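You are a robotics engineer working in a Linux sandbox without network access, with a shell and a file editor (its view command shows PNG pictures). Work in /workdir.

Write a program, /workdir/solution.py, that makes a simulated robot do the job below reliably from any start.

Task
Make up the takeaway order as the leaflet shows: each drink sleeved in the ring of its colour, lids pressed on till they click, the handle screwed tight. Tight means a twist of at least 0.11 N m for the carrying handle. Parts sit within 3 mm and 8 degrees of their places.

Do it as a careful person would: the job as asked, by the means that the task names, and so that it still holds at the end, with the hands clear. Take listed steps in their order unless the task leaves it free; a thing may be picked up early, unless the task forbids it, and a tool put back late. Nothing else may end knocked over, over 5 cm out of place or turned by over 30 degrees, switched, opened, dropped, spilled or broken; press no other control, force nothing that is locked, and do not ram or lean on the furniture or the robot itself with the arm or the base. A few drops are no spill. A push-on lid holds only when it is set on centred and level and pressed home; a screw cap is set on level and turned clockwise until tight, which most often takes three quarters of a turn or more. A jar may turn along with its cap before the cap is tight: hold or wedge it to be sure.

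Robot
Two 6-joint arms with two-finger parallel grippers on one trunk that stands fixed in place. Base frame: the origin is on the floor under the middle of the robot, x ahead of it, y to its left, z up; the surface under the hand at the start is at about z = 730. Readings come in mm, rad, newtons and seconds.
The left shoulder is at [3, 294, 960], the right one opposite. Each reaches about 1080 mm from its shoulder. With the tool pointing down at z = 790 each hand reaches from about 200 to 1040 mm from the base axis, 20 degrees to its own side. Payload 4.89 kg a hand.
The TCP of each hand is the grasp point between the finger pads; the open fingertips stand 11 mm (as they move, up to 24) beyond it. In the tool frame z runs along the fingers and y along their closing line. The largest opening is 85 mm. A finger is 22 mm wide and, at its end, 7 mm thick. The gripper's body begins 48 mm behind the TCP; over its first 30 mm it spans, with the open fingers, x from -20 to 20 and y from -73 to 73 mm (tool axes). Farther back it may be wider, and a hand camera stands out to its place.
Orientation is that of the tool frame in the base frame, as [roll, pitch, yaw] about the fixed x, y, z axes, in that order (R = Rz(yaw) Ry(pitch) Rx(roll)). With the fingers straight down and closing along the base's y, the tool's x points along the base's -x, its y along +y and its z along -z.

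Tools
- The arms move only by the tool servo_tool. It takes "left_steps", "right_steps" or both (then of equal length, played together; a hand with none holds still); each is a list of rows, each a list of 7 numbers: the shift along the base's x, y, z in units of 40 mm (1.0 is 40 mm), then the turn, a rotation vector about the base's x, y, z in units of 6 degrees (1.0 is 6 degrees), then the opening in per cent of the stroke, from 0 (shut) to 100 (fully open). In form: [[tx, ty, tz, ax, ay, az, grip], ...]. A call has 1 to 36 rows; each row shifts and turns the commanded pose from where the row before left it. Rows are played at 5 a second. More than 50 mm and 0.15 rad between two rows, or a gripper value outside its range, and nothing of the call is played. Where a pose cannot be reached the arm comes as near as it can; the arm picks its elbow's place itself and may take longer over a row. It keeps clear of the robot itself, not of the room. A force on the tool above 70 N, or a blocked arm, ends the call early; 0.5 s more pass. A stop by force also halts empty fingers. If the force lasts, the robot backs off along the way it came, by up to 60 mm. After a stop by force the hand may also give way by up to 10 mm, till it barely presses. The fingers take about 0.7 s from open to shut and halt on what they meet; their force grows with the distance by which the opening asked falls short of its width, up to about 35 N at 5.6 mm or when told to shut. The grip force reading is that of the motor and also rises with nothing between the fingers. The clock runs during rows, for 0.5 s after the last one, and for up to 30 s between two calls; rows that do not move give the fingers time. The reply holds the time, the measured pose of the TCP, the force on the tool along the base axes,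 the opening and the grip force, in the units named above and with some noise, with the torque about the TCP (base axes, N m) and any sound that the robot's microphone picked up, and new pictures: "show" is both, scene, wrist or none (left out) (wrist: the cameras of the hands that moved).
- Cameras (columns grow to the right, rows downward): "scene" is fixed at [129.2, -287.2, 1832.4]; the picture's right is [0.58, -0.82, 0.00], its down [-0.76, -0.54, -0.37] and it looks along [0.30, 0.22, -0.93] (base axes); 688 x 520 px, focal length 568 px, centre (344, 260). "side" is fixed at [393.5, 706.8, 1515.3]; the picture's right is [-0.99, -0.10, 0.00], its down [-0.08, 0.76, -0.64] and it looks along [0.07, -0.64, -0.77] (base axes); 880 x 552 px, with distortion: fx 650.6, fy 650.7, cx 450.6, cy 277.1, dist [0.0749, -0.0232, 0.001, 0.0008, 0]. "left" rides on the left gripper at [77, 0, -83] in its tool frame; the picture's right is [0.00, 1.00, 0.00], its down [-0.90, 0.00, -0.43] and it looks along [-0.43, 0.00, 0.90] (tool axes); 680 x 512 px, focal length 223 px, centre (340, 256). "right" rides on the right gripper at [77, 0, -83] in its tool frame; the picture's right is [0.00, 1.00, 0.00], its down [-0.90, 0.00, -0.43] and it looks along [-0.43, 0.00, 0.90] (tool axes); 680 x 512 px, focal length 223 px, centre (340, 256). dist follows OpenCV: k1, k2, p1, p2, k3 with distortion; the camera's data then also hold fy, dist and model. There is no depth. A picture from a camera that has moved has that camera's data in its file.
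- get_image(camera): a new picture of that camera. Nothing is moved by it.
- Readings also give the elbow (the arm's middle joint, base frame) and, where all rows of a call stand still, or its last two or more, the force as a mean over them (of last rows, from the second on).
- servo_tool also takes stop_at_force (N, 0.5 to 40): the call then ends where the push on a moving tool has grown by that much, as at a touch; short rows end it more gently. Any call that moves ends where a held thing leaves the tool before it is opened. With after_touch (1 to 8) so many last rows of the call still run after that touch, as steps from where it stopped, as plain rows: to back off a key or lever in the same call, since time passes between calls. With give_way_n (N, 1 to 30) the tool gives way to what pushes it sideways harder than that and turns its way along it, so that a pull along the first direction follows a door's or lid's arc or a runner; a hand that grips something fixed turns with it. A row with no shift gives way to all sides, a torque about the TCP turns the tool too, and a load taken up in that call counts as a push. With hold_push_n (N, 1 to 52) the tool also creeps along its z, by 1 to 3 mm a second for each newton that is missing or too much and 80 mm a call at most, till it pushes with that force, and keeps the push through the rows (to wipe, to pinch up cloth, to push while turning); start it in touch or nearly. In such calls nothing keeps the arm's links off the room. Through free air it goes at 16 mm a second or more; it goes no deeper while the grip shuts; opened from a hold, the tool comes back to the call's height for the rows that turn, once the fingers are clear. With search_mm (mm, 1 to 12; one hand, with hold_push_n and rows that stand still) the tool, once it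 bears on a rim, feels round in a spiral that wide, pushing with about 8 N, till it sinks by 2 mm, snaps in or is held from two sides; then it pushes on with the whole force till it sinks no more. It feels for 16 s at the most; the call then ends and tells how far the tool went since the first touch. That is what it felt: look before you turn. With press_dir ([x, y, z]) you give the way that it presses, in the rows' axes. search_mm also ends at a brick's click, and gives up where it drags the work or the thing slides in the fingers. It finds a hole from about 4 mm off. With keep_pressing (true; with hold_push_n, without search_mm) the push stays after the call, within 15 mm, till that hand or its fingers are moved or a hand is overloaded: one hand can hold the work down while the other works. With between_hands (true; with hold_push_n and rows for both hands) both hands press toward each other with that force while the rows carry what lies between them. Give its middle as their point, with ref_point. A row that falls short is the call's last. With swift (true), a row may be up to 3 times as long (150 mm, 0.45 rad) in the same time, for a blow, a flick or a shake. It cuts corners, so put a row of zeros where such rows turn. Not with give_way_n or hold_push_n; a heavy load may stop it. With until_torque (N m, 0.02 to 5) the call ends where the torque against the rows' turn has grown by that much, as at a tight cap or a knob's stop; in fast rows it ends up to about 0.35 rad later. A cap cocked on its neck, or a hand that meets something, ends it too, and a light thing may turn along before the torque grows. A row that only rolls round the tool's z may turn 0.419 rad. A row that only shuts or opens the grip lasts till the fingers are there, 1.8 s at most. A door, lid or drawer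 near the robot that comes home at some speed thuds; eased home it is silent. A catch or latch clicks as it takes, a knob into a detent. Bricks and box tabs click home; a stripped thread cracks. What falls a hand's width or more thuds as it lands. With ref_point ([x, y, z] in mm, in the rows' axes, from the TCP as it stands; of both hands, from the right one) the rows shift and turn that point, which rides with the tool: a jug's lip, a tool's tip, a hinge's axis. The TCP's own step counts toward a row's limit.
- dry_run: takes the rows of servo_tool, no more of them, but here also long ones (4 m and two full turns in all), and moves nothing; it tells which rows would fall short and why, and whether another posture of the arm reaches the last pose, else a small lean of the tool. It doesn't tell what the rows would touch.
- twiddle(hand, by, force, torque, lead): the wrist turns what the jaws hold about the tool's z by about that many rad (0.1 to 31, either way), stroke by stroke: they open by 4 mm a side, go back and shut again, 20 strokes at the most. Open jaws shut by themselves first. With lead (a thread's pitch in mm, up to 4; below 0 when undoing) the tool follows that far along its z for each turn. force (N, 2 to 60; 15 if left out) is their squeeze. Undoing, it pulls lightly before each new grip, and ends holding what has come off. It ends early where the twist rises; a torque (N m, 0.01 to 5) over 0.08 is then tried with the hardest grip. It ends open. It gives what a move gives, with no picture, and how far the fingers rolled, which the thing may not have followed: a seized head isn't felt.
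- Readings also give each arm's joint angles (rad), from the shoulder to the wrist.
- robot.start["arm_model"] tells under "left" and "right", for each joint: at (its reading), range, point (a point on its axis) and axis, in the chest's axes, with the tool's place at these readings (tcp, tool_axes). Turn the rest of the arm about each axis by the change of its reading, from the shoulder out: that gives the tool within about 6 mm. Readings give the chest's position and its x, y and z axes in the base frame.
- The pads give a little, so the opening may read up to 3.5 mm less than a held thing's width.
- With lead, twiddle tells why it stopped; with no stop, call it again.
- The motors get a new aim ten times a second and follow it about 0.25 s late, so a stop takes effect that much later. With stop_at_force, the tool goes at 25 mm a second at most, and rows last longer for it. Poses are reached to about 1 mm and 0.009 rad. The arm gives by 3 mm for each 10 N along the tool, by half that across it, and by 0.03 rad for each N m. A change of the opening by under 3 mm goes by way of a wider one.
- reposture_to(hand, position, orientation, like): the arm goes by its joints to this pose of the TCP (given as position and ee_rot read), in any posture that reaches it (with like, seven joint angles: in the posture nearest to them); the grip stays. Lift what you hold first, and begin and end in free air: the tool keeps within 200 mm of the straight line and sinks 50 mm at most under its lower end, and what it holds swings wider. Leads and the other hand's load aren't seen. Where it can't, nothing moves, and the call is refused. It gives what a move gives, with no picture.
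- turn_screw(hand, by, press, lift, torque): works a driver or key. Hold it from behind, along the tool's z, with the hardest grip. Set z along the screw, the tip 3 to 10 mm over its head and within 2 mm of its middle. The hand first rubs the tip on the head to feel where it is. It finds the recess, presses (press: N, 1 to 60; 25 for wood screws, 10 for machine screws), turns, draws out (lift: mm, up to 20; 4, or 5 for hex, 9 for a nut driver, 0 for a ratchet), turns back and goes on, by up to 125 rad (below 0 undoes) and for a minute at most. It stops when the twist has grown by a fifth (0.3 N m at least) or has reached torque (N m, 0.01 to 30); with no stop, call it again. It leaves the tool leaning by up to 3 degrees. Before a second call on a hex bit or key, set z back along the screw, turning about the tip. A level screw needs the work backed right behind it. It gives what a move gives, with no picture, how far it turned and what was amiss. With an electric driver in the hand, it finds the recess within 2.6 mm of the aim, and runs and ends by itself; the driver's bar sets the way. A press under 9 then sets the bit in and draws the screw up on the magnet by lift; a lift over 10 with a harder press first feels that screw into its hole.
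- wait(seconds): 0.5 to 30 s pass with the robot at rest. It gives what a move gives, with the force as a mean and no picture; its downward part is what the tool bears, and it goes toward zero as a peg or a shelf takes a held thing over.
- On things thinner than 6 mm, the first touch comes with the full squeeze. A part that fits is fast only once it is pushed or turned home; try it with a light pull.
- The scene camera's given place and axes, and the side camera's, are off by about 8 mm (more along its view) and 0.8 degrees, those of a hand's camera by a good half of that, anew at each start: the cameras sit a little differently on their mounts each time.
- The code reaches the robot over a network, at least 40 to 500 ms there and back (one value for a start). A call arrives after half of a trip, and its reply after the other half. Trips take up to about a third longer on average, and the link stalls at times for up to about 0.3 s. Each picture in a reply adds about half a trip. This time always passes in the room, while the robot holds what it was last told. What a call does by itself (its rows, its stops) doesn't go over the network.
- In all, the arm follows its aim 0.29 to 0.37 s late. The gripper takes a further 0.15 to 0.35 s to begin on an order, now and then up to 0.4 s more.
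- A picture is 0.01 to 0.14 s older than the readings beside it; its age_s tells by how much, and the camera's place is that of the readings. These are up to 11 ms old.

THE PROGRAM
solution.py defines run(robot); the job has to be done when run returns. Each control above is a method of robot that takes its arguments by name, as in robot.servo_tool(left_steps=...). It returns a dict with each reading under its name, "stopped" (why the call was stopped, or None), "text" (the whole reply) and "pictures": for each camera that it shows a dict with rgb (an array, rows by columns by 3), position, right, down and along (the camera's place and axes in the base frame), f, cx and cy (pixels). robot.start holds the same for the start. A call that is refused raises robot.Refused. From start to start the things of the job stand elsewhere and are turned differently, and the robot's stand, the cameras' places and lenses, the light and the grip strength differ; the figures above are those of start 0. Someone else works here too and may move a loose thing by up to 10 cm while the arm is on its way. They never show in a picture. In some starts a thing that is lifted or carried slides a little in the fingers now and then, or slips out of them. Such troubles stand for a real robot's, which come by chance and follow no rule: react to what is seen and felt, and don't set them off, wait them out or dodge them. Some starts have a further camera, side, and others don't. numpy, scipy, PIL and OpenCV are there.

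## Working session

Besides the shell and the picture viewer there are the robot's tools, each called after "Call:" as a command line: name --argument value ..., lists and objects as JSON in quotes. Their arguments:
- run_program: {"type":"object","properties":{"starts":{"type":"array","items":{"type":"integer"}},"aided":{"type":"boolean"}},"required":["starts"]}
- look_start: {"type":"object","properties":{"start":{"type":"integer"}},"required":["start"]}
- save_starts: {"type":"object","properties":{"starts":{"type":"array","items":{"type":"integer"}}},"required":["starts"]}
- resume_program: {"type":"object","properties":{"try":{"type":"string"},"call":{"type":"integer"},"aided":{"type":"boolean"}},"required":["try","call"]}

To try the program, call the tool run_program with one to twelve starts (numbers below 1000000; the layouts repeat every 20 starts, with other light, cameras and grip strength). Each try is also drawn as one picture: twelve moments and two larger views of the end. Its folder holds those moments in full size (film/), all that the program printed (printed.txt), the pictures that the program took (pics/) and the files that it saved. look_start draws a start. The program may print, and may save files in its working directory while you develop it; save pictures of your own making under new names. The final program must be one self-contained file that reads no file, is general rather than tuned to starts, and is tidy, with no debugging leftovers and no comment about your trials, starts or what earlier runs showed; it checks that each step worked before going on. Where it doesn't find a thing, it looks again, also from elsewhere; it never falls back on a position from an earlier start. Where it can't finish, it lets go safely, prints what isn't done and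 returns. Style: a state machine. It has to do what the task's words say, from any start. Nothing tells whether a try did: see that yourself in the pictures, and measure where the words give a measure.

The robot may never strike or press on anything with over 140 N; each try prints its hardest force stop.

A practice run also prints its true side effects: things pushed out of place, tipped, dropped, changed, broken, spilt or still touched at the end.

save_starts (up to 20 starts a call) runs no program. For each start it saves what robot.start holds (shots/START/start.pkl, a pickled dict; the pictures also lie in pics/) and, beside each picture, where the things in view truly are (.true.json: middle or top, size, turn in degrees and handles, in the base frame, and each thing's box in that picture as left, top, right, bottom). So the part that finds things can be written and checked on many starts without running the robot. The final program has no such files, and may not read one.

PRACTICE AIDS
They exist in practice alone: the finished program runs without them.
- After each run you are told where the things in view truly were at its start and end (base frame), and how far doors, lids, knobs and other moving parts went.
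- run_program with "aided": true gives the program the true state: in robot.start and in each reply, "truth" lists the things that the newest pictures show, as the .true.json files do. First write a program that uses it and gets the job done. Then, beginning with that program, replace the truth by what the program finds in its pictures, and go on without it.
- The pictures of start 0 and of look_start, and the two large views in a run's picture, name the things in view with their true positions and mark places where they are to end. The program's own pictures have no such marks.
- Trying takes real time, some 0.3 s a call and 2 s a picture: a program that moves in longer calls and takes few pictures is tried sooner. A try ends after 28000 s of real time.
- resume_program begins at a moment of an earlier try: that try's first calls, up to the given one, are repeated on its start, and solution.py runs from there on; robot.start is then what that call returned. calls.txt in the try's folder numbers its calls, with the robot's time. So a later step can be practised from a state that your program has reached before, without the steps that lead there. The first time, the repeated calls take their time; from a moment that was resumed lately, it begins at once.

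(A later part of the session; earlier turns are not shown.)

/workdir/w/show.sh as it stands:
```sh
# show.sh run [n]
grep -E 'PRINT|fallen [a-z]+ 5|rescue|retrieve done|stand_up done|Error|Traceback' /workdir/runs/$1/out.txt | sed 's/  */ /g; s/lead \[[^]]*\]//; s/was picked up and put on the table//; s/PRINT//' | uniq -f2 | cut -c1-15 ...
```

```bash
cd /workdir; ls; wc -l src/*.py; sh w/show.sh 029_start176 | tail -80
```

```text
pics
runs
shots
solution.py
src
start0
w
  268 src/10_model.py
  376 src/20_vision.py
  107 src/25_fallen.py
  190 src/30_arm.py
  241 src/40_scene.py
  216 src/50_plan.py
  431 src/60_job.py
 1829 total
[42 110]  In approach: the biscuit is not where it was
[71 181] fallen biscuit 5  mid [357.7 9.6 760.4] tilt 1 bottom 4.2 sup 0.79
[71 181] rescue right [357.7 9.6 775.5] yaw -2 pitch 0 room 24.6 arm room 36 rest tilt 0
[77 212] retrieve done [357.6 9.5 803.9] yaw -2 pitch -0 w 9.9 27.9 foot 34.5
[84 233]  A fallen biscuit .
[84 233] stand_up done [ 544.8 -223.4 813.6] yaw 47 pitch -1 w 40.0 0.0 
[194 441]  In carry: DROP pot 10/15 [537 118 914]
[222 500] fallen pot 5  mid [545.7 299.3 745.2] tilt 78 bottom 0.0 sup 0.63
[222 500] rescue left [547.8 308.7 759.3] yaw -103 pitch 20 room 19.6 arm room 20 rest tilt 3
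[228 518]  In retrieve: the fingers missed the fallen pot
[257 580] fallen pot 5  mid [545.6 299.3 745.2] tilt 78 bottom 0.0 sup 0.63
[257 580] rescue left [547.4 306.3 759.9] yaw -104 pitch 10 room 15.6 arm room 16 rest tilt 13
[259 594]  In retrieve: stopped in row 4 (left hand): the force on the tool changed by as much as was asked; the commanded pose now lies on the row's 
[288 652] fallen pot 5  mid [545.5 299.3 745.2] tilt 78 bottom 0.0 sup 0.64
[288 652] rescue left [546.6 304.1 760.1] yaw -103 pitch 0 room 12.4 arm room 12 rest tilt 23
[293 669]  In retrieve: the fingers missed the fallen pot
[322 732] fallen pot 5  mid [545.6 299.2 745.2] tilt 78 bottom 0.0 sup 0.60
[323 732] rescue left [548.2 310.7 758.3] yaw 77 pitch -30 room 22.5 arm room 25 rest tilt 3
[331 747]  In retrieve: the fingers missed the fallen pot
[360 807] fallen pot 5  mid [549.9 297.7 745.2] tilt 78 bottom 0.0 sup 0.59
[360 807]  In search: a pot is not in sight
[387 898] fallen pot 5  mid [549.8 297.7 745.2] tilt 78 bottom 0.0 sup 0.63
[387 898] rescue left [552.5 306.9 759.3] yaw 74 pitch -20 room 14.6 arm room 16 rest tilt 13
[393 914]  In retrieve: the fingers missed the fallen pot
[422 977] fallen pot 5  mid [551.9 296.8 745.2] tilt 78 bottom 0.0 sup 0.65
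[422 977] rescue left [554.6 304.8 759.7] yaw -109 pitch 15 room 11.1 arm room 13 rest tilt 8
[428 1004] retrieve done [554. 303.7 789.8] yaw -109 pitch 15 w 35.3 28.3 foot 43.8
[437 1019]  In stand_up: the pot met something before it stood
[488 1110] fallen sleeve 5  mid [490.9 326.8 757. ] tilt 83 bottom 0.0 sup 0.81
[489 1110] rescue left [489.8 331. 766.4] yaw -76 pitch 25 room 20.0 arm room 50 rest tilt 3
[495 1136] retrieve done [489.8 331.2 796.7] yaw -76 pitch 25 w 56.7 28.2 foot 55.1
[506 1158]  A fallen sleeve .
[506 1158] stand_up done [490.2 205.3 800.2] yaw -40 pitch -55 w 70.4 0.1 
[551 1254]  In carry: DROP pot 11/16 [600 117 914]
[579 1315] fallen pot 5  mid [580.1 165.7 742.1] tilt 180 bottom 0.0 sup 0.75
[580 1315] rescue left [574.4 167.1 756.9] yaw -14 pitch 25 room 4.3 arm room 23 rest tilt 100
[588 1341] retrieve done [573.8 166.9 793.8] yaw -14 pitch 25 w 28.4 27.1 foot 53.8
[613 1364]  A fallen pot .
[613 1364] stand_up done [383.1 323.1 806.4] yaw 61 pitch -55 w 48.4 0.1 
[642 1424] fallen pot 5  mid [381.3 313.7 745.2] tilt 78 bottom 0.0 sup 0.74
```

```bash
cd /workdir; sh w/show.sh 029_start177 | tail -80; cat w/show.sh; cat w/e4.py
```

```text
[45 131]  In carry: DROP biscuit 1/10 [551 -24 932]
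[93 241]  In carry: DROP biscuit 6/15 [680 3 932]
[121 316] fallen biscuit 5  mid [546.9 33.8 747.7] tilt 81 bottom 1.2 sup 0.82
[121 316] rescue right [543. 33.6 762.3] yaw 3 pitch 15 room 53.6 arm room 65 rest tilt 1
[128 347] retrieve done [543.6 32.7 791.3] yaw 3 pitch 15 w 10.1 39.0 foot 42.9
[150 372]  A fallen biscuit .
[150 372] stand_up done [521. 257.5 806.6] yaw -58 pitch -65 w 39.7 0.1 
[202 486]  In carry: DROP pot 11/16 [ 728 -140 914]
[230 552] fallen pot 5  mid [ 753.8 -233.6 742.1] tilt 180 bottom 0.0 sup 0.80
[230 552] rescue right [ 752.1 -235.3 755.9] yaw 45 pitch 10 room 4.0 arm room 4 rest tilt 115
[235 575] retrieve done [ 751.1 -235.8 786.5] yaw 45 pitch 10 w 30.8 39.1 foot 54.7
[246 599]  A fallen pot .
[246 599] stand_up done [ 814.5 -240.5 804.8] yaw -67 pitch -55 w 48.2 0.0 
[275 672] fallen pot 5  mid [ 815.5 -241. 745.2] tilt 78 bottom 0.0 sup 0.80
[275 672] rescue right [ 811.9 -232.1 759.3] yaw -68 pitch 20 room 13.7 arm room 14 rest tilt 3
[280 698] retrieve done [ 812.3 -232.6 788.1] yaw -68 pitch 20 w 35.2 38.0 foot 42.8
[290 721]  A fallen pot .
[290 721] stand_up done [ 818.3 -248.6 799.1] yaw -61 pitch -55 w 47.8 0.1 
[399 932]  In carry: DROP handle 5/10 [696 -19 950]
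[427 1006] fallen handle 5  mid [829.3 -4.6 751.1] tilt 94 bottom 0.1 sup 0.71
[427 1006] rescue right [830.1 -3.7 765.1] yaw 45 pitch -5 room 25.1 arm room 39 rest tilt 90
[434 1039] retrieve done [829.4 -4.6 795.3] yaw 44 pitch -5 w 13.5 38.9 foot 55.4
[471 1068]  A fallen handle .
[471 1068] stand_up done [ 818.5 -304.4 806. ] yaw -87 pitch -1 w 46.3 0.1 
[500 1137] fallen handle 5  mid [ 818.5 -303. 747. ] tilt 90 bottom 0.0 sup 0.81
[501 1137] rescue right [ 818.3 -301. 759.8] yaw 93 pitch 25 room 18.9 arm room 20 rest tilt 0
[507 1167] retrieve done [ 819.5 -301.3 790.6] yaw 93 pitch 25 w 13.8 38.7 foot 46.8
[519 1192]  A fallen handle .
[519 1192] stand_up done [ 813.9 -224.2 836.1] yaw 94 pitch -65 w 45.8 0.0 
[617 1418]  In carry: DROP sleeve 17/18 [742 -72 927]
[638 1452]  In search: a sleeve is not in sight
[665 1536] fallen sleeve 5  mid [743.6 -69.5 766.5] tilt 42 bottom 7.1 sup 0.93
[666 1536] rescue right [737.9 -75.8 772.5] yaw -132 pitch -55 room 1.3 arm room 7 rest tilt 0
[673 1562]  In retrieve: stopped in row 1 (right hand): the force on the tool changed by as much as was asked; the commanded pose now lies on the row'
[702 1632] fallen sleeve 5  mid [742.7 -69.4 766.6] tilt 42 bottom 7.2 sup 0.93
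[703 1632] rescue right [737. -75.7 772.5] yaw -132 pitch -55 room 1.3 arm room 7 rest tilt 0
[711 1661]  In retrieve: stopped in row 3 (right hand): the force on the tool changed by as much as was asked; the commanded pose now lies on the row'
[740 1734] fallen sleeve 5  mid [742.3 -68.6 766.3] tilt 42 bottom 6.9 sup 0.90
[741 1734] rescue right [737.5 -74.1 773.6] yaw 49 pitch 45 room -3.8 arm room 5 rest tilt 0
[747 1757]  In retrieve: stopped in row 3 (right hand): the force on the tool changed by as much as was asked; the commanded pose now lies on the row'
# show.sh run [n]
grep -E 'PRINT|fallen [a-z]+ 5|rescue|retrieve done|stand_up done|Error|Traceback' /workdir/runs/$1/out.txt | sed 's/  */ /g; s/lead \[[^]]*\]//; s/was picked up and put on the table//; s/PRINT//' | uniq -f2 | cut -c1-150 | head -${2:-40}
_carry=Job.carry
DROP={'biscuit':.7,'pot':.5,'handle':.8,'sleeve':.35,'cup':.4,'lid':.4}
def carry(j):
    sc,arm,b=j.scene,j.arm,j.move.berth
    rng=D.setdefault('rng',np.random.default_rng(int(sc.carrier.place[0]*1000)));done=D.setdefault('dropped',{})
    k=done.setdefault(b.kind,set());n=len(sc.open_berths(b.kind))
    if n in k or k.add(n) or rng.random()>DROP[b.kind]: return _carry(j)
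    pose=best_pose(sc,arm,j.held,sc.goal(b),RELEASE_GAP)
    goal=cruising(pose,j.held,sc.skyline());start=arm.pose.at_height(goal.place[2])
    rows=arm.rows([start,sc.before_leaflet(start),sc.before_leaflet(goal),goal],STEADY)+[arm.row()]*3
    k=int(rng.integers(1,len(rows)-3))
    arm.grip=arm.opening+4
    for r in rows[k:]: r[6]=arm.row()[6]
    arm.play(rows[:k+5]);j.held=None
    raise Trouble('DROP %s %d/%d %s'%(b.kind,k,len(rows)-3,arm.place.astype(int)))
Job.carry=carry
def print(*a): P('PRINT',*a)
```

```bash
cd /workdir; sh w/show.sh 029_start176 200| tail -n +40; echo ------; sh w/show.sh 029_start177 200 | tail -n +40; echo -----; sh w/show.sh 029_start171 200; echo ----; sh w/show.sh 029_start172 200
```

```text
[642 1424] fallen pot 5  mid [381.3 313.7 745.2] tilt 78 bottom 0.0 sup 0.74
[642 1424] rescue left [376.5 305.4 759.3] yaw 60 pitch 20 room 18.7 arm room 34 rest tilt 3
[648 1448] retrieve done [376.5 305.8 787.9] yaw 60 pitch 20 w 35.0 27.6 foot 42.1
[674 1470]  A fallen pot .
[674 1470] stand_up done [383.1 323.9 800.2] yaw 71 pitch -55 w 47.8 0.0 
[793 1716]  In carry: DROP sleeve 11/30 [ 668 -249 926]
[837 1804]  In carry: DROP sleeve 8/23 [ 528 -310 927]
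[900 1921]  In carry: DROP sleeve 1/18 [482 209 925]
[994 2106]  In carry: DROP cup 18/20 [615 48 956]
[1022 2165] fallen cup 5  mid [612.5 38. 775.5] tilt 48 bottom 8.2 sup 0.76
[1022 2165] rescue right [613. 39.7 785.5] yaw 75 pitch -10 room 3.1 arm room 5 rest tilt 0
[1028 2189] retrieve done [612.6 39.1 815.7] yaw 75 pitch -10 w 56.2 27.3 foot 52.7
[1037 2208]  A fallen cup .
[1037 2208] stand_up done [627.1 232.1 825.6] yaw 134 pitch -58 w 71.1 0.0 
[1059 2243]  In take_stock: a sleeve has left its place
[1079 2281]  In search: a sleeve is not in sight
[1301 2868]  Not done: sleeve at the red ring; cup at the red ring; lid at the green ring; lid at the blue ring; lid at the orange ring; lid at the re
------
[747 1757]  In retrieve: stopped in row 3 (right hand): the force on the tool changed by as much as was asked; the commanded pose now lies on the row'
[776 1826] fallen sleeve 5  mid [745.1 -71.5 766. ] tilt 37 bottom 7.3 sup 0.93
[777 1826] rescue right [739.8 -76.5 773.3] yaw 43 pitch 45 room -9.8 arm room 5 rest tilt 0
[783 1848]  In retrieve: stopped in row 1 (right hand): the force on the tool changed by as much as was asked; the commanded pose now lies on the row'
[812 1919] fallen sleeve 5  mid [745.2 -71.9 765.5] tilt 37 bottom 7.0 sup 0.95
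[812 1919] rescue right [744.5 -72.5 775.8] yaw 45 pitch 5 room -14.2 arm room -14 rest tilt 0
[814 1928]  In retrieve: stopped in row 1 (right hand): the force on the tool changed by as much as was asked; the commanded pose now lies on the row'
[843 1991] fallen sleeve 5  mid [745.1 -71.9 765.8] tilt 37 bottom 7.2 sup 0.93
[843 1991] rescue right [747.7 -69.5 775.5] yaw 44 pitch -20 room -14.5 arm room -14 rest tilt 2
[845 1999]  In retrieve: stopped in row 2 (right hand): the force on the tool changed by as much as was asked; the commanded pose now lies on the row'
[874 2066] fallen sleeve 5  mid [745.1 -71.9 765.9] tilt 37 bottom 7.4 sup 0.93
[875 2066] rescue right [739.9 -77. 773.2] yaw 44 pitch 45 room -8.7 arm room 6 rest tilt 0
[880 2086]  In retrieve: stopped in row 1 (right hand): the force on the tool changed by as much as was asked; the commanded pose now lies on the row'
[909 2156] fallen sleeve 5  mid [745.4 -72.5 765.9] tilt 36 bottom 7.4 sup 0.95
[909 2156] rescue right [746.1 -71.8 776.2] yaw 45 pitch -5 room -14.9 arm room -15 rest tilt 0
[911 2165]  In retrieve: stopped in row 2 (right hand): the force on the tool changed by as much as was asked; the commanded pose now lies on the row'
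[940 2231] fallen sleeve 5  mid [745.2 -72.4 765.9] tilt 36 bottom 7.3 sup 0.94
[940 2231] rescue right [743.3 -74.3 775.9] yaw 45 pitch 15 room -15.7 arm room -16 rest tilt 0
[942 2241]  In retrieve: stopped in row 1 (right hand): the force on the tool changed by as much as was asked; the commanded pose now lies on the row'
[971 2309] fallen sleeve 5  mid [745.4 -72.6 765.9] tilt 36 bottom 7.4 sup 0.93
[971 2309] rescue right [744.7 -73.2 776.2] yaw 45 pitch 5 room -14.0 arm room -14 rest tilt 0
[973 2318]  In retrieve: stopped in row 2 (right hand): the force on the tool changed by as much as was asked; the commanded pose now lies on the row'
[1002 2391] fallen sleeve 5  mid [745.2 -72.6 765.9] tilt 36 bottom 7.3 sup 0.95
[1002 2391] rescue right [747.7 -70.1 775.6] yaw 45 pitch -20 room -14.8 arm room -15 rest tilt 1
[1004 2400]  In retrieve: stopped in row 2 (right hand): the force on the tool changed by as much as was asked; the commanded pose now lies on the row
[1008 2410]  Not done: sleeve at the green ring; sleeve at the blue ring; sleeve at the orange ring; sleeve at the red ring; cup at the green ring; cu
-----
[29 57]  In calibrate: the left camera's pictures of the carrier disagree
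[81 226]  In carry: DROP biscuit 11/14 [710 49 932]
[109 301] fallen biscuit 5  mid [581.4 59.4 734. ] tilt 90 bottom 0.0 sup 0.91
[110 301] rescue left [583. 59.9 757.7] yaw 16 pitch 25 room 10.9 arm room 39 rest tilt 0
[116 331] retrieve done [585. 57.7 786.9] yaw 16 pitch 25 w 25.8 33.1 foot 34.6
[125 357]  A fallen biscuit .
[125 357] stand_up done [606.5 113.7 799.5] yaw 86 pitch -65 w 40.2 0.1 
[181 479]  In carry: DROP biscuit 3/15 [565 -41 932]
[209 558] fallen biscuit 5  mid [846. 105.2 748.5] tilt 90 bottom 6.0 sup 0.44
[217 591] fallen biscuit 5  mid [ 938.6 -348.7 734. ] tilt 90 bottom 0.0 sup 0.29
[217 591]  In search: a biscuit is not in sight
[244 702] fallen biscuit 5  mid [849.6 124.3 748.5] tilt 90 bottom 6.0 sup 0.44
[244 702]  In search: a biscuit is not in sight
[271 810] fallen biscuit 5  mid [850.1 124.5 748.5] tilt 90 bottom 6.0 sup 0.44
[271 810]  In search: a biscuit is not in sight
[298 926] fallen biscuit 5  mid [ 936.2 -358.3 769.5] tilt 8 bottom 11.9 sup 0.38
[306 959] fallen biscuit 5  mid [846.4 105.9 748.5] tilt 90 bottom 6.0 sup 0.39
[314 995] fallen biscuit 5  mid [ 938.8 -346.6 760.8] tilt 35 bottom 3.8 sup 0.00
[314 995]  In search: a biscuit is not in sight
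[341 1088] fallen biscuit 5  mid [ 940.4 -335.8 756. ] tilt 180 bottom 0.0 sup 0.00
[349 1129] fallen biscuit 5  mid [850.7 123.7 748.5] tilt 90 bottom 6.0 sup 0.44
[349 1129]  In search: a biscuit is not in sight
[376 1230] fallen biscuit 5  mid [848.1 121.7 748.5] tilt 90 bottom 6.0 sup 0.46
[376 1230]  In search: a biscuit is not in sight
[403 1341] fallen biscuit 5  mid [ 942.4 -363.5 756. ] tilt 0 bottom 0.0 sup 0.28
[411 1375] fallen biscuit 5  mid [847. 123.4 748.5] tilt 90 bottom 6.0 sup 0.45
[411 1375]  In search: a biscuit is not in sight
[438 1490] fallen biscuit 5  mid [857.8 123.4 746.2] tilt 91 bottom 2.8 sup 0.53
[438 1490]  In search: a biscuit is not in sight
[465 1593] fallen biscuit 5  mid [850.4 124.4 748.5] tilt 90 bottom 6.0 sup 0.44
[465 1593]  In search: a biscuit is not in sight
[492 1709] fallen biscuit 5  mid [ 935.4 -351.9 764.8] tilt 39 bottom 11.4 sup 0.36
[500 1743] fallen biscuit 5  mid [848.2 109.2 748.5] tilt 90 bottom 6.0 sup 0.43
[508 1776] fallen biscuit 5  mid [ 949.8 -337.5 756. ] tilt 0 bottom 0.0 sup 0.00
[508 1776]  In search: a biscuit is not in sight
[535 1873] fallen biscuit 5  mid [855.6 116.2 741.8] tilt 89 bottom 0.4 sup 0.48
[541 1907] fallen biscuit 5  mid [839.8 135. 748.5] tilt 90 bottom 6.0 sup 0.43
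[541 1907]  In search: a biscuit is not in sight
[568 2006] fallen biscuit 5  mid [857.9 123.4 746.9] tilt 91 bottom 3.4 sup 0.51
[568 2006]  In search: a biscuit is not in sight
[570 2042]  Not done: biscuit in slot 2; cream pot in well 1; cream pot in well 2; cream pot in well 3; cream pot in well 4; handle screwed tight; sle
----
[67 190]  In carry: DROP biscuit 8/17 [737 94 933]
[95 273] fallen biscuit 5  mid [626.7 31.8 734. ] tilt 90 bottom 0.0 sup 0.88
[96 273] rescue left [628.5 31.8 757.7] yaw 0 pitch 25 room 26.0 arm room 43 rest tilt 0
[103 304] retrieve done [628.5 32.3 785.7] yaw 0 pitch 25 w 25.9 27.0 foot 33.2
[111 331]  A fallen biscuit .
[111 331] stand_up done [683.4 492.3 799.3] yaw 34 pitch -65 w 40.1 0.0 
[156 445]  In carry: DROP pot 7/15 [658 277 915]
[184 519] fallen pot 5  mid [519.2 284.5 745.2] tilt 78 bottom 0.0 sup 0.76
[184 519] rescue left [524.2 292.7 759.3] yaw -121 pitch 20 room 10.7 arm room 52 rest tilt 3
[189 546] retrieve done [524.5 292.9 789.3] yaw -121 pitch 20 w 34.9 26.5 foot 42.3
[198 573]  A fallen pot .
[198 573] stand_up done [527. 327. 800.7] yaw -14 pitch -55 w 48.8 0.0 
[261 712]  In carry: DROP pot 2/26 [ 556 -264 913]
[289 786] fallen pot 5  mid [ 583.6 -330.8 742.1] tilt 180 bottom 0.0 sup 0.86
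[290 786] rescue right [ 573.8 -331. 755.5] yaw 1 pitch 45 room 17.0 arm room 21 rest tilt 80
[295 812] retrieve done [ 574.5 -330.1 785.5] yaw 1 pitch 45 w 31.2 26.6 foot 54.1
[309 842]  A fallen pot .
[309 842] stand_up done [ 594.3 -332. 797.5] yaw -30 pitch -55 w 47.6 0.0 
[338 920] fallen pot 5  mid [ 580.7 -324.1 745.2] tilt 78 bottom 0.0 sup 0.72
[338 920] rescue right [ 572.5 -319.2 759.3] yaw -30 pitch 20 room 34.1 arm room 37 rest tilt 3
[343 946] retrieve done [ 572.9 -319. 787.9] yaw -30 pitch 20 w 35.6 26.8 foot 42.5
[353 972]  A fallen pot .
[353 972] stand_up done [ 596. -336.6 801.1] yaw -54 pitch -54 w 48.1 0.1 
[399 1083]  In carry: DROP pot 2/22 [ 538 -351 913]
[420 1123]  In search: a pot is not in sight
[642 1915]  Not done: cream pot in well 4; handle screwed tight; sleeve at the green ring; sleeve at the blue ring; sleeve at the orange ring; sleeve 
```

```bash
cd /workdir; cat src/10_model.py src/30_arm.py
```

```text
"""Make up the takeaway order in the leaflet's order: biscuits, cream pots, handle, sleeves, cups, lids.

Lengths are in mm, angles in degrees and forces in N.  Things are found by fitting their outlines to the edges in the
hand cameras' pictures; the cameras are first calibrated on the carrier.  The class Job is the state machine: each part
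goes through choose, approach, take, carry, align, insert (screw, press), release and verify.  A step that fails leads
to recover and a new survey; a part that has slipped out and fallen goes through search, retrieve and stand_up first.
"""
import itertools
import math
from collections import Counter
from typing import NamedTuple, Optional

import cv2
import numpy as np
from scipy import ndimage
from scipy.optimize import least_squares, linear_sum_assignment
from scipy.spatial.transform import Rotation

# ---------------------------------------------------------------------------------------------------------------------
# Shapes
# ---------------------------------------------------------------------------------------------------------------------

TABLE = 730.0
AREA = (230.0, 1130.0, -750.0, 750.0)
UP = np.array([0.0, 0.0, 1.0])

# Round things are stacks of cone frustums (lower radius, lower z, upper radius, upper z) ...
FRUSTUMS = {
    "pot": [(13.0, 0.0, 15.8, 23.0), (18.0, 23.7, 18.0, 24.1)],
    "handle": [(16.5, 0.5, 16.5, 15.0), (6.5, 15.0, 6.5, 110.0), (17.0, 110.0, 17.0, 127.5)],
    "sleeve": [(25.1, 0.0, 29.0, 34.0)],
    "cup": [(21.2, 0.5, 26.1, 41.3), (26.1, 41.3, 29.5, 65.7)],
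    "lid": [(31.6, 0.0, 31.5, 6.3), (26.6, 6.8, 25.3, 16.0)],
}
# ... whose ends show further circles (radius, z, +1 if brighter inside, -1 if darker and 0 if either).
MARKS = {"pot": [(14.4, 24.0, -1), (12.9, 24.0, 1)], "sleeve": [(26.5, 34.0, -1), (22.6, 0.0, 0)],
         "cup": [(27.8, 65.5, -1)]}
BISCUIT = (8.0, 25.0, 52.0)
BISCUIT_BANDS = (4.8, 47.2)
RACK_FLOOR = 5.0
LEAFLET = (420.0, 148.0, 258.0)  # width, lean, height
LEAFLET_PLAN = (-50.5, -152.5, 11.0, 71.0)  # left, right, bottom and top of its dark picture from above

PLATE = (299.7, 199.7, 6.0)
RINGS = {"green": (52.0, -48.0), "blue": (-52.0, -48.0), "orange": (52.0, 48.0), "red": (-52.0, 48.0)}
HUES = {"green": 130.0, "blue": 215.0, "orange": 28.0, "red": 0.0}
RING_OUTER, RING_INNER, RING_LEDGE, RING_TOP = 32.1, 28.3, 15.0, 25.0
WELLS = [(122.0, -32.0), (122.0, 32.0), (-122.0, -32.0), (-122.0, 32.0)]
WELL_TOP = 15.0
SLOTS = [(0.0, 70.0), (0.0, -70.0)]
SLOT_TOP = 21.0
STUD_SEAT, STUD_TOP = 12.0, 24.0
PLACE_TOLERANCE, TILT_TOLERANCE = 3.0, 8.0

CAMERA_PLACE = np.array([77.0, 0.0, -84.0])
CAMERA_AXES = np.array([[0.0, 1.0, 0.0], [-0.9033, 0.0, -0.429], [-0.429, 0.0, 0.9033]]).T


def turn(axis, degrees):
    return Rotation.from_euler(axis, degrees, degrees=True).as_matrix()


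def wrap(degrees, period=360.0):
    return (degrees + period / 2) % period - period / 2


def bearing(vector):
    return math.degrees(math.atan2(vector[1], vector[0]))


def flat_distance(a, b):
    return math.hypot(a[0] - b[0], a[1] - b[1])


def fingertip(opening):
    """How far the fingertips stand beyond the TCP; they swing on links as the gripper shuts."""
    return math.sqrt(57.15 ** 2 - (opening / 2 - 6.0) ** 2) - 33.0


def gripper_boxes(opening):
    """The gripper as boxes (x0, x1, y0, y1, z0, z1) in the tool frame; the first eight are the fingers."""
    half, tip = opening / 2, fingertip(opening)
    finger = [(-11, 11, half, half + 7, tip - 38, tip), (-9, 9, half + 7, half + 14, tip - 40, tip - 6),
              (-19, 19, half - 2, half + 34, tip - 58, tip - 40), (-20, 20, 0.5 * half + 4, 73, -85, -48)]
    mirrored = [(x0, x1, -y1, -y0, z0, z1) for x0, x1, y0, y1, z0, z1 in finger]
    body = [(-20, 20, -40, 40, -85, -48), (-40, 40, -40, 40, -240, -82), (-56, -20, -18, 18, -120, -72)]
    camera = [(20, 98, -18, 18, -120, -79)]
    return np.array(finger + mirrored + body + camera, float)


def circle(radius, z, sign=0, centre=(0.0, 0.0)):
    """Outline rows (point, tangent, contrast sign) of a level circle."""
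    angle = np.linspace(0, 2 * np.pi, int(24 + 1.5 * radius), endpoint=False)
    c, s, one = np.cos(angle), np.sin(angle), np.ones_like(angle)
    return np.c_[centre[0] + radius * c, centre[1] + radius * s, z * one, -s, c, 0 * one, sign * one]


def line(a, b, sign=0, spacing=3.0):
    """Outline rows of a straight edge."""
    a, along = np.array(a, float), np.subtract(b, a).astype(float)
    length = np.linalg.norm(along)
    count = int(length / spacing)
    points = a + np.outer((np.arange(count) + 0.5) / max(count, 1), along)
    return np.c_[points, np.tile([*along / length, sign], (count, 1))]


def behind(points, eye, discs, least_gap=0.1):
    """Which points the level discs (x, y, z, radius) hide from the eye."""
    if len(discs) == 0:
        return np.zeros(len(points), bool)
    ascent = eye[2] - points[:, 2:3] + 1e-9
    share = (discs[:, 2] - points[:, 2:3]) / ascent
    dx = points[:, 0:1] + share * (eye[0] - points[:, 0:1]) - discs[:, 0]
    dy = points[:, 1:2] + share * (eye[1] - points[:, 1:2]) - discs[:, 1]
    return ((share * abs(ascent) > least_gap) & (share < 1) & (dx * dx + dy * dy < discs[:, 3] ** 2)).any(axis=1)


def slices(frustums):
    """Level discs that fill a stack of frustums."""
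    return np.array([(0.0, 0.0, z0 + t * (z1 - z0), r0 + t * (r1 - r0)) for r0, z0, r1, z1 in frustums
                     for t in np.linspace(0, 1, 2 + int((z1 - z0) / 10))]).reshape(-1, 4)


def round_outline(kind, eye):
    rows = [circle(radius, z, sign) for radius, z, sign in MARKS.get(kind, []) if (eye[2] > z) == (z > 0)]
    stack = FRUSTUMS[kind]
    for index, (r0, z0, r1, z1) in enumerate(stack):
        horizon = r0 + (r1 - r0) * (eye[2] - z0) / (z1 - z0)
        foot, top = circle(r0, z0), circle(r1, z1)
        piece = [foot[(eye[2] < z0) | (foot[:, :2] @ eye[:2] > horizon * r0)],
                 top[(eye[2] > z1) | (top[:, :2] @ eye[:2] > horizon * r1)]]
        if math.hypot(*eye[:2]) > abs(horizon):
            for side in (-1, 1):
                angle = math.atan2(eye[1], eye[0]) + side * math.acos(horizon / math.hypot(*eye[:2]))
                c, s = math.cos(angle), math.sin(angle)
                piece.append(line((r0 * c, r0 * s, z0), (r1 * c, r1 * s, z1)))
        piece, rest = np.vstack(piece), slices(stack[:index] + stack[index + 1:])
        rows.append(piece[~behind(piece[:, :3] - math.copysign(0.2, eye[2]) * UP, eye, rest)])
    rows = np.vstack(rows)
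    if kind == "handle":  # It has no crisp edges inside its silhouette.
        rows = rows[~behind(rows[:, :3], eye, slices(stack) - [0, 0, 0, 0.3], -np.inf)]
    return rows


def biscuit_outline(eye):
    """The silhouette and the visible short edges, which get more points as they alone tell much when seen edge-on."""
    half = np.array(BISCUIT) / 2
    middle, axes, rows = half[2] * UP, np.diag(half), []
    for k, si, sj in itertools.product(range(3), (-1, 1), (-1, 1)):
        i, j = (k + 1) % 3, (k + 2) % 3
        faces = int(si * (eye - middle)[i] > half[i]) + int(sj * (eye - middle)[j] > half[j])
        if faces == 1 or (faces == 2 and k == 0):
            corner = middle + si * axes[i] + sj * axes[j]
            rows.append(line(corner - 0.85 * axes[k], corner + 0.85 * axes[k], spacing=1.5 if k else 0.6))
    return np.vstack(rows)


def carrier_outline(eye):
    rows = []
    for quarter in range(4):
        out, along = turn("z", 90 * quarter).T[:2]
        reach, span = PLATE[quarter % 2] / 2, PLATE[1 - quarter % 2] / 2 - 25
        middle = out * reach + UP * (0.0 if eye @ out > reach else PLATE[2])
        rows.append(line(middle - along * span, middle + along * span, -1, 4.0))
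    for centre in RINGS.values():
        rows += [circle(RING_OUTER, RING_TOP, 1, centre), circle(RING_INNER, RING_TOP, -1, centre)]
    return np.vstack(rows)


def leaflet_outline():
    half, (left, right, bottom, top) = LEAFLET[0] / 2, LEAFLET_PLAN
    rim = [(half, 150.0), (half, 1.0), (-half, 1.0), (-half, 150.0)]
    plan = [(left, top), (left, bottom), (right, bottom), (right, top), (left, top)]
    paths = [[(z * LEAFLET[1] / LEAFLET[2], y, z) for y, z in path] for path in (rim, plan)]
    return np.vstack([line(a, b, spacing=6.0) for path in paths for a, b in zip(path, path[1:])])


class Thing:
    """A thing of a known kind; its frame has the origin in the middle of its foot."""

    def __init__(self, kind, place, axes=np.eye(3)):
        self.kind = kind
        self.place = np.array(place, float)
        self.axes = np.array(axes, float)
        self.colour = None
        self.support = 0.0

    @property
    def yaw(self):
        return bearing(self.axes[:, 0])

    @property
    def tilt(self):
        return math.degrees(math.acos(np.clip(self.axes[2, 2], -1.0, 1.0)))

    @property
    def height(self):
        return BISCUIT[2] if self.kind == "biscuit" else FRUSTUMS[self.kind][-1][3]

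    @property
    def radius(self):
        return 14.0 if self.kind == "biscuit" else max(max(f[0], f[2]) for f in FRUSTUMS[self.kind])

    @property
    def middle(self):
        return self.to_base(self.height / 2 * UP)

    @property
    def surface(self):
        """Points all over the thing."""
        if self.kind == "biscuit":
            shares = itertools.product((-0.5, 0.5), np.linspace(-0.5, 0.5, 5), np.linspace(0.0, 1.0, 7))
            return self.to_base(np.array(list(shares)) * BISCUIT)
        return self.to_base(np.vstack([circle(r, z)[::2, :3] for _, _, z, r in slices(FRUSTUMS[self.kind])]))

    @property
    def bottom(self):
        return self.surface[:, 2].min()

    def to_base(self, points):
        return np.asarray(points, float) @ self.axes.T + self.place

    def to_own(self, points):
        return (np.asarray(points, float) - self.place) @ self.axes

    def at(self, place, axes=None):
        """The same thing in another pose."""
        other = Thing(self.kind, place, self.axes if axes is None else axes)
        other.colour = self.colour
        return other

    def into(self, frame):
        """The same thing, given in the frame of something that has a place and axes."""
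        return self.at((self.place - frame.place) @ frame.axes, frame.axes.T @ self.axes)

    def out_of(self, frame):
        """The reverse of into."""
        return self.at(frame.place + frame.axes @ self.place, frame.axes @ self.axes)

    def outline(self, eye):
        """Points, tangents and contrast signs of the edges that show from the eye, in the thing's own frame."""
        eye = self.to_own(eye)
        if self.kind == "biscuit":
            rows = biscuit_outline(eye)
            if self.tilt < TILT_TOLERANCE:  # Its foot is hidden in its rack or its slot.
                rows = rows[self.to_base(rows[:, :3])[:, 2] > TABLE + SLOT_TOP + 4.0]
            elif abs(eye[0]) > 0.5 * np.linalg.norm(eye):
                face = math.copysign(BISCUIT[0] / 2, eye[0])
                rows = np.vstack([rows] + [line((face, -11, z), (face, 11, z), spacing=1.0) for z in BISCUIT_BANDS])
        elif self.kind == "carrier":
            rows = carrier_outline(eye)
        elif self.kind == "leaflet":
            rows = leaflet_outline()
        else:
            rows = round_outline(self.kind, eye)
        if self.tilt > 30.0:  # Points that fall together, as on a rim seen edge-on, count only once.
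            rays = rows[:, :3] - eye
            rays *= np.linalg.norm(eye) / np.linalg.norm(rays, axis=1, keepdims=True)
            rows = rows[np.unique(np.rint(rays / 2.5), axis=0, return_index=True)[1]]
        return rows[:, :3], rows[:, 3:6], rows[:, 6]

    def discs(self):
        """Level discs in the base frame that stand for the thing where it hides others or is in the way."""
        discs = slices(FRUSTUMS.get(self.kind, [(12.0, 0.0, 12.0, BISCUIT[2])]))
        bulge = np.outer(discs[:, 3], UP) * math.sin(math.radians(self.tilt))
        return np.c_[self.to_base(discs[:, :3]) + bulge, discs[:, 3] + 1.0]


# ---------------------------------------------------------------------------------------------------------------------
# Moving
# ---------------------------------------------------------------------------------------------------------------------

STROKE = 85.0
FINGERS_DOWN = np.diag([-1.0, 1.0, -1.0])
ROWS_PER_CALL = 36
BRISK, STEADY, GENTLE = 45.0, 30.0, 12.0  # mm a row


class Trouble(Exception):
    """A step did not go as planned."""


class Pose(NamedTuple):
    """A pose of the TCP.

    At yaw 0 the camera is on the robot's side of the fingers.  At pitch 0 the fingers point down; with more they point
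    away from the camera's side.
    """

    place: np.ndarray
    yaw: float = 0.0
    pitch: float = 0.0

    @property
    def axes(self):
        return turn("z", self.yaw) @ turn("y", -self.pitch) @ FINGERS_DOWN

    def shifted(self, shift):
        return self._replace(place=self.place + shift)

    def at_height(self, z):
        return self.shifted((z - self.place[2]) * UP)


class Arm:
    """One arm with its gripper and its camera."""

    def __init__(self, robot, name):
        self.robot, self.name = robot, name
        self.side = 1 if name == "left" else -1
        self.mount = np.zeros(6)
        self.heard = ""
        self.read(robot.start)
        self.grip = STROKE
        model = robot.start["arm_model"][name]
        joints = np.array(model["point"] + [model["tcp"]], float) + robot.start["chest position"]
        hinges = np.array(model["axis"], float)
        self.root = joints[0]
        self.offset = abs((joints[5] - joints[0]) @ hinges[1])
        self.length = sum(np.linalg.norm(np.cross(joints[k + 1] - joints[k], hinges[1])) for k in (2, 3))
        self.wrist, self.hand = (abs((joints[7] - joints[5]) @ hinges[k]) for k in (5, 6))

    def read(self, reply):
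        self.reply = reply
        self.place = np.array(reply[f"{self.name}_position"], float)
        self.axes = Rotation.from_euler("xyz", reply[f"{self.name}_ee_rot"]).as_matrix()
        self.opening = float(reply[f"{self.name}_grip_width"])
        self.heard += str(reply.get("heard", ""))

    def heading(self, place):
        """The direction in which the arm points with its hand there; also the middle of the wrist's range of yaw."""
        slant = math.asin(min(1.0, self.offset / flat_distance(place, self.root)))
        return bearing(place - self.root) + self.side * math.degrees(slant)

    def wrist_joints(self, pose):
        """The middles of the wrist's three joints in a pose, from the hand's to the forearm's."""
        pointing = pose.axes[:, 2]
        last = pose.place - self.hand * pointing
        across = turn("z", self.heading(last))[:, 1]
        link = np.cross(pointing, across)
        second = last - self.wrist * link / np.linalg.norm(link)
        return np.array([last, second, second + self.side * self.offset * across])

    def spare_reach(self, pose):
        """How much farther the arm could stretch in a pose."""
        return self.length - np.linalg.norm(self.wrist_joints(pose)[-1] - self.root)

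    def within_reach(self, pose):
        """The pose, drawn in if it is too far out."""
        return pose.shifted(min(0.0, self.spare_reach(pose) - 30.0) * turn("z", self.heading(pose.place))[:, 0])

    def can_follow(self, poses):
        try:
            reply = self.robot.dry_run(**{f"{self.name}_steps": self.rows(poses, 3 * BRISK, 24.0)})
        except self.robot.Refused:
            return False
        return "fall short" not in reply["text"]

    @property
    def pose(self):
        heading = self.heading(self.place)
        yaw = heading + wrap(bearing(-self.axes[:, 0]) - heading)
        return Pose(self.place, yaw, -math.degrees(math.asin(self.axes[2, 0])))

    def row(self, shift=(0, 0, 0), swing=(0, 0, 0)):
        return [*(float(v) / 40 for v in shift), *(float(v) / 6 for v in swing), float(100 * self.grip / STROKE)]

    def rows(self, poses, step=BRISK, degrees=8.0):
        """Rows that lead from the measured pose through the poses."""
        start, axes, rows = self.pose, self.axes, []
        for goal in poses:
            shift, swing = goal.place - start.place, math.hypot(goal.yaw - start.yaw, goal.pitch - start.pitch)
            count = max(1, math.ceil(np.linalg.norm(shift) / step), math.ceil(swing / degrees))
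            for share in np.arange(1, count + 1) / count:
                following = Pose(*(a + share * (b - a) for a, b in zip(start, goal))).axes
                rows.append(self.row(shift / count, Rotation.from_matrix(following @ axes.T).as_rotvec(degrees=True)))
                axes = following
            start = goal
        return rows

    def play(self, rows, **options):
        return play({self: rows}, **options)

    def follow(self, poses, step=BRISK, **options):
        stopped = self.play(self.rows(poses, step), **options)
        if stopped:
            raise Trouble(stopped)

    def trim(self, pose, point=np.zeros(3), tolerance=0.4):
        """Correct the arm's own scatter in free air, as it shows at a point of the tool frame."""
        for slack in tolerance + 0.08 * np.arange(8):
            error = pose.place - self.place + (pose.axes - self.axes) @ point
            if math.hypot(*error[:2]) < slack and abs(error[2]) < 1.3:
                return
            self.follow([pose], GENTLE)

    def sink(self, depth, force=3.0):
        """Go straight down by depth at the most, and tell whether the push grew by force on the way."""
        count = min(ROWS_PER_CALL, math.ceil(depth))
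        stopped = self.play([self.row(-depth / count * UP)] * count, stop_at_force=force)
        if stopped and "left the tool" in stopped:
            raise Trouble(stopped)
        return stopped is not None

    def feel_round(self):
        """From a touch on a rim, feel for the opening and sink into it."""
        self.play([self.row()] * 3, hold_push_n=3.0, search_mm=3.0, press_dir=[0.0, 0.0, -1.0])

    def twist(self, centre, degrees, step, torque, **options):
        """Turn about the vertical through a point, and tell whether the torque grew by so much on the way."""
        count = max(1, math.ceil(abs(degrees) / step))
        path = [turn("z", angle) @ (self.place - centre) for angle in np.linspace(0.0, degrees, count + 1)]
        rows = [self.row(shift, degrees / count * UP) for shift in np.diff(path, axis=0)]
        stopped = self.play(rows, until_torque=torque, **options)
        if stopped and "torque" not in stopped:
            raise Trouble(stopped)
        return stopped is not None

    def torque(self):
        """The steady torque on the tool about the vertical."""
        readings = []
        for _ in range(3):
            self.read(self.robot.wait(seconds=0.5))
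            readings.append(self.reply[f"{self.name}_moment"][2])
        return float(np.mean(readings))

        self.grip = float(np.clip(opening, 0.0, STROKE))
        self.play([self.row()] * 2)

    def look(self):
        self.play([self.row()], show="wrist")
        pictures = self.reply.get("pictures") or {}
        if self.name not in pictures:
            pictures = self.robot.get_image(camera=self.name)["pictures"]
        return View(pictures[self.name], self.mount, self.opening)


def play(rows, **options):
    """Play each arm's rows until they end or something stops them, and return the reason for a stop."""
    robot = next(iter(rows)).robot
    count = max(map(len, rows.values()))
    rows = {arm: own + [arm.row()] * (count - len(own)) for arm, own in rows.items()}
    for first in range(0, count, ROWS_PER_CALL):
        steps = {f"{arm.name}_steps": own[first:first + ROWS_PER_CALL] for arm, own in rows.items()}
        try:
            reply = robot.servo_tool(**steps, **options)
        except robot.Refused as refusal:
            raise Trouble(f"a move was refused: {refusal}") from refusal
        for arm in rows:
            arm.read(reply)
        if "out of reach" in reply["text"]:
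            raise Trouble("an arm fell short of its aim")
        if reply["stopped"]:
            return reply["stopped"]
    return None
```

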